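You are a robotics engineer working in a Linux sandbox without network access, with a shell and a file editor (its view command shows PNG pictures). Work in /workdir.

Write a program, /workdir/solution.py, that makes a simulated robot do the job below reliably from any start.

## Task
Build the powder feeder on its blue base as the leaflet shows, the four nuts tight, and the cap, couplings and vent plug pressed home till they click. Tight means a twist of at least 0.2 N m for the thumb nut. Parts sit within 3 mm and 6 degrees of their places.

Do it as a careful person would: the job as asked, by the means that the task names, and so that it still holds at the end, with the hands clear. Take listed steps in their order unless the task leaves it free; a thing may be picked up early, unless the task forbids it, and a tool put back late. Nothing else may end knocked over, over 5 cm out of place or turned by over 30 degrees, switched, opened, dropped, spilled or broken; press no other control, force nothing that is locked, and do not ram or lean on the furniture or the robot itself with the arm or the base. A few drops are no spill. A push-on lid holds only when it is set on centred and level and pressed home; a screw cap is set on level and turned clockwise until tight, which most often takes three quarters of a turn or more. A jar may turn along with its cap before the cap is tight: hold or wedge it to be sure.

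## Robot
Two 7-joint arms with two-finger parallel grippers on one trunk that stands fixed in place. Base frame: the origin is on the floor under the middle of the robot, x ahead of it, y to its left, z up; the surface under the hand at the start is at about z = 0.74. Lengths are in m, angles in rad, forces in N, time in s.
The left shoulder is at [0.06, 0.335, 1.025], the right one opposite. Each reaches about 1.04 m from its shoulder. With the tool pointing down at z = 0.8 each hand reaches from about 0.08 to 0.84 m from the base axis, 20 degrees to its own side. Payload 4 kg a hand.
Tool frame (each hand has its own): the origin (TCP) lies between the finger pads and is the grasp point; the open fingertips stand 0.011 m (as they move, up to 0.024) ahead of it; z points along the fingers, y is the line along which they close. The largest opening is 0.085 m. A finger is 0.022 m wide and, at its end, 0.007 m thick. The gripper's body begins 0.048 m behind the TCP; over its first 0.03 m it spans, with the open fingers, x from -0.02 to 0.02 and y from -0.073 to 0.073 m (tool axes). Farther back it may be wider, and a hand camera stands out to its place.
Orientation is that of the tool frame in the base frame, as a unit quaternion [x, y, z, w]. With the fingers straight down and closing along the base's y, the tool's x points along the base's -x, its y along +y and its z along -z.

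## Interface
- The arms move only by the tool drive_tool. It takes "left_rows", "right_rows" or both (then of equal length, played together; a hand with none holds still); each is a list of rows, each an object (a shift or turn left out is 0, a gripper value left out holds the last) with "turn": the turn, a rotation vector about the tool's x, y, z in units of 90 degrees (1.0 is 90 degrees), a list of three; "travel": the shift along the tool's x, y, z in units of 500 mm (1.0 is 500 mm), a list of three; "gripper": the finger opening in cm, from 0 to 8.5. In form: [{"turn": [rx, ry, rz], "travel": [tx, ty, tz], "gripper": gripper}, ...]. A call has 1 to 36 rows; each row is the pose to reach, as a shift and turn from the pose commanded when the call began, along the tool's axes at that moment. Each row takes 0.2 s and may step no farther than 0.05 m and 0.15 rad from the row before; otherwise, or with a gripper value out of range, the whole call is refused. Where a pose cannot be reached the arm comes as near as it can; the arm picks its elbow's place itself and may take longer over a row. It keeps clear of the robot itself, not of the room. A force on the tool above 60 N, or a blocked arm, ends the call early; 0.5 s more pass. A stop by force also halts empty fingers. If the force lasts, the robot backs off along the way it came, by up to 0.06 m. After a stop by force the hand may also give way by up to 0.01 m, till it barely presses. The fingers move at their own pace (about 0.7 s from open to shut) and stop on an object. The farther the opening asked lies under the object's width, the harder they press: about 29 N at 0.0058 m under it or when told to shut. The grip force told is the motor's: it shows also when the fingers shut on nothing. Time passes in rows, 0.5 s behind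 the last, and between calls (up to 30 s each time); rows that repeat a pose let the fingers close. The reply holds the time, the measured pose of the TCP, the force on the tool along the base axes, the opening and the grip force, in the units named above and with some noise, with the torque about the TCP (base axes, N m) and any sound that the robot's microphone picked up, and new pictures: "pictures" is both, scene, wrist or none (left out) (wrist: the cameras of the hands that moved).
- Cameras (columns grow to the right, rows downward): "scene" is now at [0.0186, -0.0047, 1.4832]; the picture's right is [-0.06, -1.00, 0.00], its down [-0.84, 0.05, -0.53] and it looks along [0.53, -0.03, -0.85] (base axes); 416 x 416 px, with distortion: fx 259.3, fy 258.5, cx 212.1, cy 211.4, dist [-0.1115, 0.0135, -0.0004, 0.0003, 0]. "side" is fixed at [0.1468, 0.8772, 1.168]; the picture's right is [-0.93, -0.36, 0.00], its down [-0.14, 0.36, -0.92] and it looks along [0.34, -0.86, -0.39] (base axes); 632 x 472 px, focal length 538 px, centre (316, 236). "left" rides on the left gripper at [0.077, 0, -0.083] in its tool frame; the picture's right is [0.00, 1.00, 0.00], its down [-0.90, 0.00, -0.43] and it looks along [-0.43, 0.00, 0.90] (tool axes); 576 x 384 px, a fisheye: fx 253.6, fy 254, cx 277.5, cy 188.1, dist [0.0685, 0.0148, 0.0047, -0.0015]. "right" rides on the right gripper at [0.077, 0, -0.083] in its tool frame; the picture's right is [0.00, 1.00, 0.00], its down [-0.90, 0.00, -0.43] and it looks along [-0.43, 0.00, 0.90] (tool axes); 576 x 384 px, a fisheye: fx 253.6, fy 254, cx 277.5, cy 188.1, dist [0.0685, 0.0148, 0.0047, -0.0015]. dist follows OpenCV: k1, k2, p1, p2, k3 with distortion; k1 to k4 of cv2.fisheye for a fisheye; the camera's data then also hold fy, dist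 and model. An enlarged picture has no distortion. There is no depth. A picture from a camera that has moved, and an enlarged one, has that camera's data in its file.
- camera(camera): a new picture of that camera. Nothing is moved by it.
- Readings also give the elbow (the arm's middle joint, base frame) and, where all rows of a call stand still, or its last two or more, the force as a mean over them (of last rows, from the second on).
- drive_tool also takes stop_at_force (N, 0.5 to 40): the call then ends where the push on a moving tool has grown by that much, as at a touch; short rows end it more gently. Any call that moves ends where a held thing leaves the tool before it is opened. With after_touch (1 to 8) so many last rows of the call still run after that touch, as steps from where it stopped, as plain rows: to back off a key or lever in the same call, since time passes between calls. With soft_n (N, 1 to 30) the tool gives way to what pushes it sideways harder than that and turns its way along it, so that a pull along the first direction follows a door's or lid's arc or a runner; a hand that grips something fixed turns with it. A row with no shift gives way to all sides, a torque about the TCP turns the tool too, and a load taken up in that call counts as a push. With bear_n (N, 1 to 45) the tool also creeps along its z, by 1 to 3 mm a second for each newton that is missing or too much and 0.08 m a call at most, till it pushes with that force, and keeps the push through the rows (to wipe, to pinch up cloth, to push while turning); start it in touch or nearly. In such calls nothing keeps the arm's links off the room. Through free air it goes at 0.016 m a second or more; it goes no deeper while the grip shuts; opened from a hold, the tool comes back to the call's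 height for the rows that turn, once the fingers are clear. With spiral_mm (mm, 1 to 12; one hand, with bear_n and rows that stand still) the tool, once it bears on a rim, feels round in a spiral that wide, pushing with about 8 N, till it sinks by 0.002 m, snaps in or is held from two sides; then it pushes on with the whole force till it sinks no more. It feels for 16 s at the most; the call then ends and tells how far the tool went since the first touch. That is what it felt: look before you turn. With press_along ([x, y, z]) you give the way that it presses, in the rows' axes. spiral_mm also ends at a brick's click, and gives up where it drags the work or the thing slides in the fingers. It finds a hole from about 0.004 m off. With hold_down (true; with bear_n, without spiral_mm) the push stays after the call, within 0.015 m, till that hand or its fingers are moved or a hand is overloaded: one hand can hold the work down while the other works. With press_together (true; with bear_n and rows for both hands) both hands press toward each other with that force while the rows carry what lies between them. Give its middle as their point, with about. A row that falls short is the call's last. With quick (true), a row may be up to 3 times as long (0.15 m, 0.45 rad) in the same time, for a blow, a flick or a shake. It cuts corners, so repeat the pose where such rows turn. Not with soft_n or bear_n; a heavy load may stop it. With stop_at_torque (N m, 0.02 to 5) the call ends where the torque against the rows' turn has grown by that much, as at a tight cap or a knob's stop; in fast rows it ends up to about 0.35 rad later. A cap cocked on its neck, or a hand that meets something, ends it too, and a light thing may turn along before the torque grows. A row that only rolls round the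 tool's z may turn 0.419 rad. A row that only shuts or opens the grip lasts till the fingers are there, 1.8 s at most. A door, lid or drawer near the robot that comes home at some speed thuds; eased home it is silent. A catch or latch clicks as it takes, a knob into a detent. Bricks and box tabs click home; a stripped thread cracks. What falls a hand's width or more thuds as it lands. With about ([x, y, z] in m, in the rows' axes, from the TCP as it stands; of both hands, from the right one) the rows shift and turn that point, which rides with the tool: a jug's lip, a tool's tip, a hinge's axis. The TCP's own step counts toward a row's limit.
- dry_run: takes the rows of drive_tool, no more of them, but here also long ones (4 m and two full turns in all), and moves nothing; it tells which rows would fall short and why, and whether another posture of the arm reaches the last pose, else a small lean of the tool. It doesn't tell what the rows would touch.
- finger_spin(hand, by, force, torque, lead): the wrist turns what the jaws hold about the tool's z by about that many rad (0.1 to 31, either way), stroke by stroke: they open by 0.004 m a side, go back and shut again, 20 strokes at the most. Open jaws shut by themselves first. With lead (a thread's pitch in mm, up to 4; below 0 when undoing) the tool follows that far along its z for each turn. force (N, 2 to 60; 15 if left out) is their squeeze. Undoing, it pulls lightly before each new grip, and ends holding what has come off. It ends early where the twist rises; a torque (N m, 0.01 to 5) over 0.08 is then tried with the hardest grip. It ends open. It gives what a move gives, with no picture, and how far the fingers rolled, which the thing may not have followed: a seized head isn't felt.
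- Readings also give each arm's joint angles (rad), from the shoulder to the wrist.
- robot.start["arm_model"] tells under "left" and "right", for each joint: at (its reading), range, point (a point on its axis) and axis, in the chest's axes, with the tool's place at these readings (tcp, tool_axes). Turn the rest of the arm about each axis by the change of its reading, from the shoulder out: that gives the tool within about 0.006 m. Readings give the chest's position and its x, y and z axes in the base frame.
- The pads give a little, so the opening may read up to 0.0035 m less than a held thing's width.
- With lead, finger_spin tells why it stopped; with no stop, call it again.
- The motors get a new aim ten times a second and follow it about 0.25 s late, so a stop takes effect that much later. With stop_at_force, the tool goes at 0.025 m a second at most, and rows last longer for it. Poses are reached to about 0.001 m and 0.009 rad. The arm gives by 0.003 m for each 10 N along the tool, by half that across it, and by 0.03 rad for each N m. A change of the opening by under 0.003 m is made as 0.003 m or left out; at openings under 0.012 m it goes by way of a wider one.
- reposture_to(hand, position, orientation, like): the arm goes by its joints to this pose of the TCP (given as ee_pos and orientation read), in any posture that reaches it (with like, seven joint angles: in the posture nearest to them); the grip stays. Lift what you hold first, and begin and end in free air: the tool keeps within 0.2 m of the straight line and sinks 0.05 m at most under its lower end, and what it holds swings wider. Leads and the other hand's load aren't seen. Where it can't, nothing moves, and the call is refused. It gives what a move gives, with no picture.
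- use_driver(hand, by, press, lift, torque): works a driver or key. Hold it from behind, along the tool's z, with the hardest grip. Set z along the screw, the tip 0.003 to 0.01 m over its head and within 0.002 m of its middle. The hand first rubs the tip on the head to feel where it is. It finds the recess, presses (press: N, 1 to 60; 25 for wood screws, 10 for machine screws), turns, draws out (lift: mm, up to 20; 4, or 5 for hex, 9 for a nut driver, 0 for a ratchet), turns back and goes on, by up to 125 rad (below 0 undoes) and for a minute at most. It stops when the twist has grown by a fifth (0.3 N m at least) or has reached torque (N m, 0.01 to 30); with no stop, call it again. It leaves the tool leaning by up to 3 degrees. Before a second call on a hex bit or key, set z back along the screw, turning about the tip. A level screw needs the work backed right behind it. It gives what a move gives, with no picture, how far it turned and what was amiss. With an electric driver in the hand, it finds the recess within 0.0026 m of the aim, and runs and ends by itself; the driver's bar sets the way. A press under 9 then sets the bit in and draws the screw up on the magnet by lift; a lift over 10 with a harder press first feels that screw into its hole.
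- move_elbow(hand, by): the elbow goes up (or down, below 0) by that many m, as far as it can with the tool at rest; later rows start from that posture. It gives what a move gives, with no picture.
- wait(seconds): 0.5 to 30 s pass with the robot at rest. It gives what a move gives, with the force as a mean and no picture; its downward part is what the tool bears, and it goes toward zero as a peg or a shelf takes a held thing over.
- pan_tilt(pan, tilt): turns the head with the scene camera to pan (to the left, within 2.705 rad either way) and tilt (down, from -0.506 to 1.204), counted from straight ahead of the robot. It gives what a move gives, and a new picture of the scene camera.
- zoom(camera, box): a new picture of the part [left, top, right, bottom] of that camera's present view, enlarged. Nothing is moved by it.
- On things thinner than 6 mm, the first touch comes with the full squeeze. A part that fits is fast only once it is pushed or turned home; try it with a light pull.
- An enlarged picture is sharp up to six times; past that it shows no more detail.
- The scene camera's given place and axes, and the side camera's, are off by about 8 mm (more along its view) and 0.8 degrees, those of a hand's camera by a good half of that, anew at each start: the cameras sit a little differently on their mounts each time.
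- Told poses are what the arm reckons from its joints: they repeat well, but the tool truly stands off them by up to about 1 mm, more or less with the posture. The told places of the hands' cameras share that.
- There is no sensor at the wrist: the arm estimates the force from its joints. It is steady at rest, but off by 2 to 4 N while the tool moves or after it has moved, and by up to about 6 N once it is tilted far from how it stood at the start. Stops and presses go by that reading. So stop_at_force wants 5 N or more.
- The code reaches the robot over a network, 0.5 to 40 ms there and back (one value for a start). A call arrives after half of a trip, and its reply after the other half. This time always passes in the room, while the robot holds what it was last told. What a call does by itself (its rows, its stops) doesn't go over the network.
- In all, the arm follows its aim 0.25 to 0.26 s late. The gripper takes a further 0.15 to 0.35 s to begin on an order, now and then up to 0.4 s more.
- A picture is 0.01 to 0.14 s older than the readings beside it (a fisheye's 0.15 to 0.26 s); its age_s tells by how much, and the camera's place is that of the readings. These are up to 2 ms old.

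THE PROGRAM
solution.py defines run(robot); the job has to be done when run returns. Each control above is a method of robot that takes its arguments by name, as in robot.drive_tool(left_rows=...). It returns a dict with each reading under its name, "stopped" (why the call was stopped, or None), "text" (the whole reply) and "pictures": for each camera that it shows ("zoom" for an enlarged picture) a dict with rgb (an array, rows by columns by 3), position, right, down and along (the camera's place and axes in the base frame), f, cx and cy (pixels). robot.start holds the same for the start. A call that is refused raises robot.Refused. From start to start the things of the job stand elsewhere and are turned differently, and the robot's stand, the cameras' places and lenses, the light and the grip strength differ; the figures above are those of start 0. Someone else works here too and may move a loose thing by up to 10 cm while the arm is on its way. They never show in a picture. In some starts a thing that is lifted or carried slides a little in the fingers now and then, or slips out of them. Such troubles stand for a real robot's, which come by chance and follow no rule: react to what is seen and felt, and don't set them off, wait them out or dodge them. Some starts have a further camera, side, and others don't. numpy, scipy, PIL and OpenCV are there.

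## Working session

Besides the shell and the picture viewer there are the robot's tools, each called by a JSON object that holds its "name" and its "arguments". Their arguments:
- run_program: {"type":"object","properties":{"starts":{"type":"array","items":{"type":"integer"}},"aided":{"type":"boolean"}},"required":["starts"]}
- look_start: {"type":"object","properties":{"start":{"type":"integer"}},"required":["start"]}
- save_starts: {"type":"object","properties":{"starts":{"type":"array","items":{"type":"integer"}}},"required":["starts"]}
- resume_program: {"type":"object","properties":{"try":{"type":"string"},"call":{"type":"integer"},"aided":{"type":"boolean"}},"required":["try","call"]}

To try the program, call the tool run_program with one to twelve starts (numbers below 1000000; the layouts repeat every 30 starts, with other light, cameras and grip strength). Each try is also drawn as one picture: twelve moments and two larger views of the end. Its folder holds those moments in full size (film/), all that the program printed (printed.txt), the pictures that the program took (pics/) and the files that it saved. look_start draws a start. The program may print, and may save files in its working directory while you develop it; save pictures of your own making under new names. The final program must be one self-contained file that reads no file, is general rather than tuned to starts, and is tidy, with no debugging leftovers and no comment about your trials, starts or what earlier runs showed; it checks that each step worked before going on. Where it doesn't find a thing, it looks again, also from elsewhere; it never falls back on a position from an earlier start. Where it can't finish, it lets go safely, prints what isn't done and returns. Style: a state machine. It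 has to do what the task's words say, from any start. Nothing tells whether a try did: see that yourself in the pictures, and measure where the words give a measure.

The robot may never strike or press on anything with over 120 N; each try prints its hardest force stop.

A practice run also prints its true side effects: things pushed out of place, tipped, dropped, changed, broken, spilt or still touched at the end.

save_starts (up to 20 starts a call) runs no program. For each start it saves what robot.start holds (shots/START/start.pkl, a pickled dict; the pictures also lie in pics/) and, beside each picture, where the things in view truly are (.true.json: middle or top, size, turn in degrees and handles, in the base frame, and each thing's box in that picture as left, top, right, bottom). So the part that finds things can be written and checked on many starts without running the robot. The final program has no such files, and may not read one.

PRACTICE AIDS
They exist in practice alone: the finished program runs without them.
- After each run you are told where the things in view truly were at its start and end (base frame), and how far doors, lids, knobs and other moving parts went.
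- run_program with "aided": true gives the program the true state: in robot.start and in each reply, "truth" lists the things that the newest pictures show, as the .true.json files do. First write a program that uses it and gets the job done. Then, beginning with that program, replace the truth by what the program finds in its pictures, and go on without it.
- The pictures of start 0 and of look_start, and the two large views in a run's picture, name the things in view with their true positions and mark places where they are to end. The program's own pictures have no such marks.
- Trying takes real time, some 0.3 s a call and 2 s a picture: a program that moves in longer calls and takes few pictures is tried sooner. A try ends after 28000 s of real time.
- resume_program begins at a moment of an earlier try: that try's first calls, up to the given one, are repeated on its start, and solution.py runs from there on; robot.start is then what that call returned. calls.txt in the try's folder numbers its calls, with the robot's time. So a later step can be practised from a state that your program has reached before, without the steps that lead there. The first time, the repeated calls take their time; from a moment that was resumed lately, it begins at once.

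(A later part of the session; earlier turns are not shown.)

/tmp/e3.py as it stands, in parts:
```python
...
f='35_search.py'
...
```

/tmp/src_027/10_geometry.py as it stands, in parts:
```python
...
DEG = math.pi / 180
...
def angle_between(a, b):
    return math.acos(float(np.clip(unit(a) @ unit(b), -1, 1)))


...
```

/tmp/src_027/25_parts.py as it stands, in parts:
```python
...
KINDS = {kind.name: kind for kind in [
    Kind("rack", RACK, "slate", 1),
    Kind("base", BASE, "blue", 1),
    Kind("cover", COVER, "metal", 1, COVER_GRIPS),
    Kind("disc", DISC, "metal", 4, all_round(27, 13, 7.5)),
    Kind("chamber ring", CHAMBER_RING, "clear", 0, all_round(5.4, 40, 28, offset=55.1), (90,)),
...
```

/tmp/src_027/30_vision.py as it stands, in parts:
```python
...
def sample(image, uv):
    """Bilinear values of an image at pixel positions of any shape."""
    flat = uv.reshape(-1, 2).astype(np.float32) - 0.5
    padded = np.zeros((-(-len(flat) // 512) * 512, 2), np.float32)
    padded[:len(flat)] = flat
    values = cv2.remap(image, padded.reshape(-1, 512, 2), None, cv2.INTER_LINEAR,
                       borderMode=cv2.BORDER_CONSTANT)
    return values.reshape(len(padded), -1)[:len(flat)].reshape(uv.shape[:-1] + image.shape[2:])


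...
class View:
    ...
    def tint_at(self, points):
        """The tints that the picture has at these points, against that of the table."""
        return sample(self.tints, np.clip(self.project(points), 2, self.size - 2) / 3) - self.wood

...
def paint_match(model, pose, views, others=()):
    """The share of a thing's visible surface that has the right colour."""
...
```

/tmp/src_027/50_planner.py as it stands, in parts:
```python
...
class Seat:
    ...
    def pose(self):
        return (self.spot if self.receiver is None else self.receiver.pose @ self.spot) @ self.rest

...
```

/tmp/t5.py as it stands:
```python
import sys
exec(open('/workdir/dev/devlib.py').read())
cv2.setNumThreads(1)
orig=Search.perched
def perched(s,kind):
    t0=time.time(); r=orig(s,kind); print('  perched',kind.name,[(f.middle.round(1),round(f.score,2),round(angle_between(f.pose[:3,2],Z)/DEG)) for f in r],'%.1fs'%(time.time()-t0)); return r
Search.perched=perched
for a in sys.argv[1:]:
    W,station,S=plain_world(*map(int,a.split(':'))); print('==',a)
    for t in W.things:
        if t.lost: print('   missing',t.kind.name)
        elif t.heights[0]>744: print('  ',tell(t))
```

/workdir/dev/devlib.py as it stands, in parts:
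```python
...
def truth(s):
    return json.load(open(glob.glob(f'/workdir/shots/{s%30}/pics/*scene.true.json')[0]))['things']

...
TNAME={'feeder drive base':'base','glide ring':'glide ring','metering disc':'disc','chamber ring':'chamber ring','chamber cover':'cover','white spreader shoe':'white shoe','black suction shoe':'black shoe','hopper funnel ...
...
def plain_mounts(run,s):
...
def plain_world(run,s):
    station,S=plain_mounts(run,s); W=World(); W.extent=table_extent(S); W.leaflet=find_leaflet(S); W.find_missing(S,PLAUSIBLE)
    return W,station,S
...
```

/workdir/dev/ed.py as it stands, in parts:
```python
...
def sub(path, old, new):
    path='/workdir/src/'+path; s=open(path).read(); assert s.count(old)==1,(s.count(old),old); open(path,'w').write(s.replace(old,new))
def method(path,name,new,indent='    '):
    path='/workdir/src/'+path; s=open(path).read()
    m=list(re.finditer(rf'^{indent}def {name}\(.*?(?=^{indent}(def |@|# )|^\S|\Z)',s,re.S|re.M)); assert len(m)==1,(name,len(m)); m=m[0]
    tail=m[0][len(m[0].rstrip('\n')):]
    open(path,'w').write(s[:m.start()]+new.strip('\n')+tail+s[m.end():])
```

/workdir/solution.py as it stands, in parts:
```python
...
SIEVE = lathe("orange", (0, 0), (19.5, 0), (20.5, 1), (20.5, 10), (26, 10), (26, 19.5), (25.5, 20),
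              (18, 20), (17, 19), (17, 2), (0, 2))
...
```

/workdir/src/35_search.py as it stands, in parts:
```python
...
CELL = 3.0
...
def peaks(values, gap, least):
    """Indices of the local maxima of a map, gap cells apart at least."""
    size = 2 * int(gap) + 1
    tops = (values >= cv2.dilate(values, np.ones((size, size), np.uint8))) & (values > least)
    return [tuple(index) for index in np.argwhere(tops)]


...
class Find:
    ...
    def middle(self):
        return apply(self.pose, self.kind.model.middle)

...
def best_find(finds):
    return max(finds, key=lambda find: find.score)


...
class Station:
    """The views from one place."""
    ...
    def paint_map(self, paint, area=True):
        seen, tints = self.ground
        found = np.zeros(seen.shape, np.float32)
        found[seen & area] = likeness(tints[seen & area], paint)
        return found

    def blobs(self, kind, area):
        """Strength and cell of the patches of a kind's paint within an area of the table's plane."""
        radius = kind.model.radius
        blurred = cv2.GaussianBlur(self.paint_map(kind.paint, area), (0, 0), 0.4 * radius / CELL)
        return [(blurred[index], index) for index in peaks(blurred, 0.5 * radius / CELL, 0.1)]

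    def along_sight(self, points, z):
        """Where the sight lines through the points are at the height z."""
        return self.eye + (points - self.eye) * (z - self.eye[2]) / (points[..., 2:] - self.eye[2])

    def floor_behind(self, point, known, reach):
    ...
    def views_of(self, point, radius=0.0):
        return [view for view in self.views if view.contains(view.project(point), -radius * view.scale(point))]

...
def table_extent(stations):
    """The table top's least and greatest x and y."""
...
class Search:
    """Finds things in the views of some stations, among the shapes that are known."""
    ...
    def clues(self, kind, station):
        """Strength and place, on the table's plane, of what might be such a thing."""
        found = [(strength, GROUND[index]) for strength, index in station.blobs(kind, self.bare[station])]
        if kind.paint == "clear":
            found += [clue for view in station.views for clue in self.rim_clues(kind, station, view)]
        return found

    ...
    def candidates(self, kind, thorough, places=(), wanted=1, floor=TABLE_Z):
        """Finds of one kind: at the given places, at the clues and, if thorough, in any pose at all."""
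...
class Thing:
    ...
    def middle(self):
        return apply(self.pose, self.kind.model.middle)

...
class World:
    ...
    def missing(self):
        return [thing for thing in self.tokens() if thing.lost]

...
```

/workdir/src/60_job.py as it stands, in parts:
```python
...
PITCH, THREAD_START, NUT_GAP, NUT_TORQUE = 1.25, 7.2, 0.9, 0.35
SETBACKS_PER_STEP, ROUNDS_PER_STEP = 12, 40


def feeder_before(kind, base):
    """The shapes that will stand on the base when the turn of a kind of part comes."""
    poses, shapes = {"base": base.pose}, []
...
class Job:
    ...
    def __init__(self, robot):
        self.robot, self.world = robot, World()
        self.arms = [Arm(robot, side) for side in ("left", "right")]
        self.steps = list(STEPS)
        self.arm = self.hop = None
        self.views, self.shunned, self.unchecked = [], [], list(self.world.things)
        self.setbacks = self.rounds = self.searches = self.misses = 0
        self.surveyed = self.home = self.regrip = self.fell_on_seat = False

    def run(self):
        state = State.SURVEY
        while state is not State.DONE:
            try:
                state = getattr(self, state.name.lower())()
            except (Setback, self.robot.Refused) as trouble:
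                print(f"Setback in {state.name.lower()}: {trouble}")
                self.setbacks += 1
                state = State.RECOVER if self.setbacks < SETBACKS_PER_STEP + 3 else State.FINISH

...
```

```bash
cd /workdir && grep -E " found | table " runs/028_start112/log.txt | head -24 | cut -c1-130; cat > /tmp/t7.py <<'EOF'
exec(open('/workdir/dev/devlib.py').read())
cv2.setNumThreads(1)
_f=Station.follow
def follow(s,kind,point,floor,known):
    r=_f(s,kind,point,floor,known)
    if kind.name in('sieve',): print('   follow',kind.name,s.eye.round(),point.round(),round(floor,1),r.middle.round(1),round(r.score,2),round(angle_between(r.pose[:3,2],Z)/DEG), 'paint %.2f'%paint_match(kind.model,r.pose,s.views_of(r.middle,20),known))
    return r
Station.follow=follow
W,station,S=plain_world(27,112)
print([t.kind.name for t in W.missing()])
for st in S:
    p=np.array([587,-138,760.])
    for v in st.views_of(p,0):
        print(st.eye.round(), v.tint_at(p+np.array([[21.,0,0],[-21,0,0],[0,21,0],[0,-21,0],[0,0,-18]])).round(2)[:,:3].tolist(), v.wood.round(2))
EOF
python /tmp/t7.py
```

```text
81 81s  found rack 0.91 [ 704.4  -111.23  751.75] lean 0 yaw -0
81 81s  found base 0.85 [632.23 131.3  793.06] lean 0 yaw -89
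81 81s  found cover 0.88 [497.33 384.23 756.  ] lean 0 yaw -90
81 81s  found disc 0.88 [568.09 546.97 749.5 ] lean 0 yaw 0
81 81s  found chamber ring 0.83 [651.81 348.76 766.  ] lean 0 yaw 0
81 81s  found lid 0.66 [ 686.92 -319.32  750.  ] lean 0 yaw -0
81 81s  found sieve 0.59 [ 586.49 -137.26  750.  ] lean 0 yaw 0
81 81s  found funnel 0.75 [463.39 -59.37 768.  ] lean 0 yaw 0
81 81s  found glide ring 0.75 [504.04 255.82 745.  ] lean 0 yaw -0
81 81s  found sight tube 0.85 [705.73 472.61 768.  ] lean 0 yaw 0
81 81s  found white shoe 0.77 [773.18 -55.54 767.21] lean 0 yaw 170
81 81s  found black shoe 0.84 [ 774.07 -232.45  767.21] lean 0 yaw 44
81 81s  found stirrer 0.77 [ 448.43 -124.42  776.5 ] lean 0 yaw 0
81 81s  found green coupling 0.71 [731.82 174.74 747.97] lean 90 yaw -132
81 81s  found yellow coupling 0.67 [ 619.24 -293.    747.97] lean 90 yaw 44
81 81s  found nut 0.89 [613.55   7.16 747.5 ] lean 0 yaw 0
81 81s  found nut 0.89 [ 418.04 -213.76  747.5 ] lean 0 yaw -0
81 81s  found nut 0.87 [ 604.65 -232.27  747.5 ] lean 0 yaw 0
81 81s  found nut 0.87 [ 567.3 -351.   747.5] lean 0 yaw -0
81 81s  found cap 0.81 [837.38 -28.91 747.2 ] lean 0 yaw -0
81 81s  found vent plug 0.70 [ 484.82 -183.64  748.94] lean 90 yaw 154
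81 81s  table [ 402. -498.] [1047.  741.] leaflet [822. 495. 740.] missing []
145 206s  found black shoe 0.84 [ 774.27 -232.4   766.54] lean 0 yaw 45
158 219s  found black shoe 0.85 [ 774.32 -232.22  766.54] lean 0 yaw 44
   follow sieve [ 428. -139. 1147.] [ 612. -132.  740.] 740.0 [ 590.1 -136.9  766. ] 0.28 90 paint 0.54
   follow sieve [ 638. -140. 1147.] [ 606. -141.  740.] 740.0 [ 592.8 -139.1  750. ] 0.18 0 paint 0.34
['sieve']
[ 428. -139. 1147.] [[0.36000001430511475, -0.5899999737739563, -0.12999999523162842], [0.36000001430511475, -0.5400000214576721, -0.1899999976158142], [0.36000001430511475, -0.5600000023841858, -0.14000000059604645], [0.36000001430511475, -0.5400000214576721, -0.17000000178813934], [-0.1599999964237213, 0.3499999940395355, -0.33000001311302185]] [ 0.25 -0.39  4.84  0.  ]
[ 428. -139. 1147.] [[0.3700000047683716, -0.5899999737739563, -0.1599999964237213], [0.3700000047683716, -0.5400000214576721, -0.2199999988079071], [0.36000001430511475, -0.5600000023841858, -0.1599999964237213], [0.3700000047683716, -0.550000011920929, -0.20000000298023224], [-0.15000000596046448, 0.3499999940395355, -0.36000001430511475]] [ 0.25 -0.39  4.84  0.  ]
[ 638. -140. 1147.] [[0.3100000023841858, -0.28999999165534973, -0.12999999523162842], [0.27000001072883606, -0.18000000715255737, -0.05999999865889549], [0.2800000011920929, -0.1899999976158142, -0.03999999910593033], [0.3100000023841858, -0.25, -0.14000000059604645], [-0.20000000298023224, 0.3499999940395355, -0.05999999865889549]] [ 0.25 -0.39  4.84  0.  ]
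[ 638. -140. 1147.] [[0.3100000023841858, -0.27000001072883606, -0.03999999910593033], [0.2800000011920929, -0.1899999976158142, 0.019999999552965164], [0.2800000011920929, -0.18000000715255737, 0.05000000074505806], [0.30000001192092896, -0.25, -0.05000000074505806], [-0.1899999976158142, 0.3499999940395355, 0.029999999329447746]] [ 0.25 -0.39  4.84  0.  ]
```

```bash
cd /workdir && cat > /tmp/t8.py <<'EOF'
exec(open('/workdir/dev/devlib.py').read())
cv2.setNumThreads(1)
SP=[.4]
def blobs(self,kind,area):
    radius=kind.model.radius
    b=cv2.GaussianBlur(self.paint_map(kind.paint,area),(0,0),SP[0]*radius/CELL)
    return [(b[i],i) for i in peaks(b,0.5*radius/CELL,0.1)]
Station.blobs=blobs
for a in sys.argv[1:]:
    run,s=map(int,a.split(':'))
    try: station,S=plain_mounts(run,s)
    except Exception as e: print(a,'skip',repr(e)); continue
    ext=table_extent(S); T=truth(s); c=next(1000*np.array(t['centre']) for t in T if TNAME[t['name']]=='sieve')
    out=[]
    for SP[0] in (.4,.65):
        se=Search(S,[],ext); k=KINDS['sieve']
        cl=sorted(np.linalg.norm(st.along_sight(p,755)[:2]-c[:2]) for st in S for _,p in se.clues(k,st))
        F=se.candidates(k,False); f=best_find(F) if F else None
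        out.append(f'{SP[0]}: clues {np.round(cl[:3])} '+(f'{f.score:.2f} err {np.linalg.norm(f.middle-c):.0f}' if f else 'NONE'))
    print(a,*out,sep=' | ',flush=True)
EOF
python /tmp/t8.py $(for s in $(seq 100 111); do echo 25:$s; done) > /tmp/a.txt 2>&1 & python /tmp/t8.py $(for s in $(seq 112 123); do echo 27:$s; done) > /tmp/b.txt 2>&1; wait; cat /tmp/a.txt /tmp/b.txt
```

```text
25:100 | 0.4: clues [14. 16. 17.] 0.71 err 2 | 0.65: clues [4. 4. 7.] 0.71 err 2
25:101 | 0.4: clues [17. 17. 18.] 0.71 err 1 | 0.65: clues [ 2. 11. 14.] 0.71 err 2
25:102 | 0.4: clues [18. 18. 19.] 0.64 err 1 | 0.65: clues [ 1.  6. 95.] 0.64 err 1
25:103 skip error("OpenCV(4.12.0) /io/opencv/modules/imgproc/src/imgwarp.cpp:1703: error: (-215:Assertion failed) !_map1.empty() in function 'remap'\n")
25:104 | 0.4: clues [16. 17. 20.] 0.73 err 1 | 0.65: clues [1. 7.] 0.73 err 1
25:105 | 0.4: clues [17. 18. 19.] 0.72 err 2 | 0.65: clues [  4.   7. 763.] 0.72 err 2
25:106 | 0.4: clues [15. 17. 18.] 0.67 err 2 | 0.65: clues [5. 5. 6.] 0.67 err 3
25:107 | 0.4: clues [17. 18. 19.] 0.69 err 2 | 0.65: clues [  3.   4. 751.] 0.69 err 2
25:108 skip error("OpenCV(4.12.0) /io/opencv/modules/imgproc/src/imgwarp.cpp:1703: error: (-215:Assertion failed) !_map1.empty() in function 'remap'\n")
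25:109 | 0.4: clues [ 17.  20. 346.] 0.75 err 2 | 0.65: clues [  7.  11. 616.] 0.75 err 2
25:110 | 0.4: clues [17. 19. 20.] 0.78 err 2 | 0.65: clues [  3.   7. 808.] 0.78 err 2
25:111 | 0.4: clues [ 13.  14. 329.] 0.28 err 16 | 0.65: clues [8. 8.] 0.71 err 2
27:112 | 0.4: clues [19. 20.] NONE | 0.65: clues [4. 7.] 0.61 err 1
27:113 | 0.4: clues [16. 18. 18.] 0.68 err 2 | 0.65: clues [  3.  12. 608.] 0.68 err 2
27:114 | 0.4: clues [ 18.  19. 290.] 0.71 err 1 | 0.65: clues [5. 8.] 0.71 err 1
27:115 skip error("OpenCV(4.12.0) /io/opencv/modules/imgproc/src/imgwarp.cpp:1703: error: (-215:Assertion failed) !_map1.empty() in function 'remap'\n")
27:116 skip error("OpenCV(4.12.0) /io/opencv/modules/imgproc/src/imgwarp.cpp:1703: error: (-215:Assertion failed) !_map1.empty() in function 'remap'\n")
27:117 skip error("OpenCV(4.12.0) /io/opencv/modules/imgproc/src/imgwarp.cpp:1703: error: (-215:Assertion failed) !_map1.empty() in function 'remap'\n")
27:118 | 0.4: clues [17. 18. 19.] 0.64 err 2 | 0.65: clues [  3.   5. 663.] 0.64 err 2
27:119 | 0.4: clues [17. 17. 19.] 0.69 err 1 | 0.65: clues [ 3. 14.] 0.69 err 1
27:120 | 0.4: clues [ 18.  19. 519.] 0.71 err 1 | 0.65: clues [  4. 596. 737.] 0.70 err 1
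27:121 | 0.4: clues [ 15.  18. 434.] 0.78 err 2 | 0.65: clues [  7.  10. 437.] 0.78 err 3
27:122 | 0.4: clues [17. 18. 18.] 0.70 err 1 | 0.65: clues [  2.   5. 768.] 0.70 err 1
27:123 | 0.4: clues [17. 18. 19.] 0.65 err 2 | 0.65: clues [  2.   3. 691.] 0.65 err 2
```

```bash
cd /workdir && cat > /tmp/e5.py <<'EOF'
exec(open('/workdir/dev/ed.py').read())
f='35_search.py'
method(f,'blobs','''
    def blobs(self, kind, area):
        """Strength and cell of the patches of a kind's paint within an area of the table's plane.

        The sieve shows its paint only as a ring, and is blurred till that makes one patch.
        """
        radius, blur = kind.model.radius / CELL, 0.65 if kind.model is SIEVE else 0.4
        blurred = cv2.GaussianBlur(self.paint_map(kind.paint, area), (0, 0), blur * radius)
        return [(blurred[index], index) for index in peaks(blurred, 0.5 * radius, 0.1)]
''')
sub('30_vision.py','np.zeros((-(-len(flat) // 512) * 512, 2), np.float32)','np.zeros(((len(flat) // 512 + 1) * 512, 2), np.float32)')
f='60_job.py'
sub(f,'''        self.surveyed = self.home = self.regrip = self.fell_on_seat = False
''','''        self.surveyed = self.home = self.regrip = self.fell_on_seat = False
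        self.troubles = (Setback, robot.Refused, *FIT_ERRORS)
''')
sub(f,'''            except (Setback, self.robot.Refused) as trouble:
                print(f"Setback''','''            except self.troubles as trouble:
                print(f"Setback''')
sub(f,'''            except (Setback, self.robot.Refused) as trouble:
                print(f"The {arm.side}''','''            except self.troubles as trouble:
                print(f"The {arm.side}''')
sub(f,'''SETBACKS_PER_STEP, ROUNDS_PER_STEP = 12, 40
''','''SETBACKS_PER_STEP, ROUNDS_PER_STEP = 12, 40

# What a fit raises when its pictures show nothing of the thing; such a fit counts as a setback.
FIT_ERRORS = (ValueError, IndexError, cv2.error)
''')
EOF
python /tmp/e5.py; python dev/build.py; python dev/lint.py | tr '\n' ' '; awk 'length>120' solution.py; python /tmp/t5.py 27:112 27:123 > /tmp/a.txt & python /tmp/t5.py 25:111 25:101 > /tmp/b.txt; wait; cat /tmp/a.txt /tmp/b.txt; rm -rf /tmp/src_029; cp -r src /tmp/src_029; ps aux --sort=-%cpu | head -3
```

```text
2770 lines
unused? __len__ unused? survey unused? choose unused? look_ahead unused? make_room unused? inspect unused? align unused? insert unused? screw unused? verify unused? recover unused? put_away unused local edges {'eye'} == 27:112
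  perched vent plug [(array([ 396.6, -277.3,  763.9]), 0.62, 90), (array([ 678.3, -402.7,  772.4]), 0.39, 90), (array([ 396.1, -277.7,  763.9]), 0.64, 90)] 4.3s
== 27:123
   vent plug       [ 396.11 -277.68  763.94] lean 90 yaw 160 z [755.   772.89]
== 25:111
  perched yellow coupling [(array([ 378.5, -339.6,  763. ]), 0.78, 90)] 2.2s
== 25:101
   yellow coupling [ 378.55 -339.6   762.97] lean 90 yaw 105 z [755.   770.94]
USER       PID %CPU %MEM    VSZ   RSS TTY      STAT START   TIME COMMAND
root      4376  0.7  0.0      0     0 ?        I    01:14   6:39 [kdamond.0]
root         1  0.6  0.3  67360 15272 ?        S<Ll Dec24   7:07 /process_api --firecracker-init --addr 0.0.0.0:2024 --max-ws-buffer-size 32768 --block-local-connections --log-vsock-port 5002 --control-vsock-port 5001 --listen-vsock-port 2024 --tcp-readiness-only --auth-required
```

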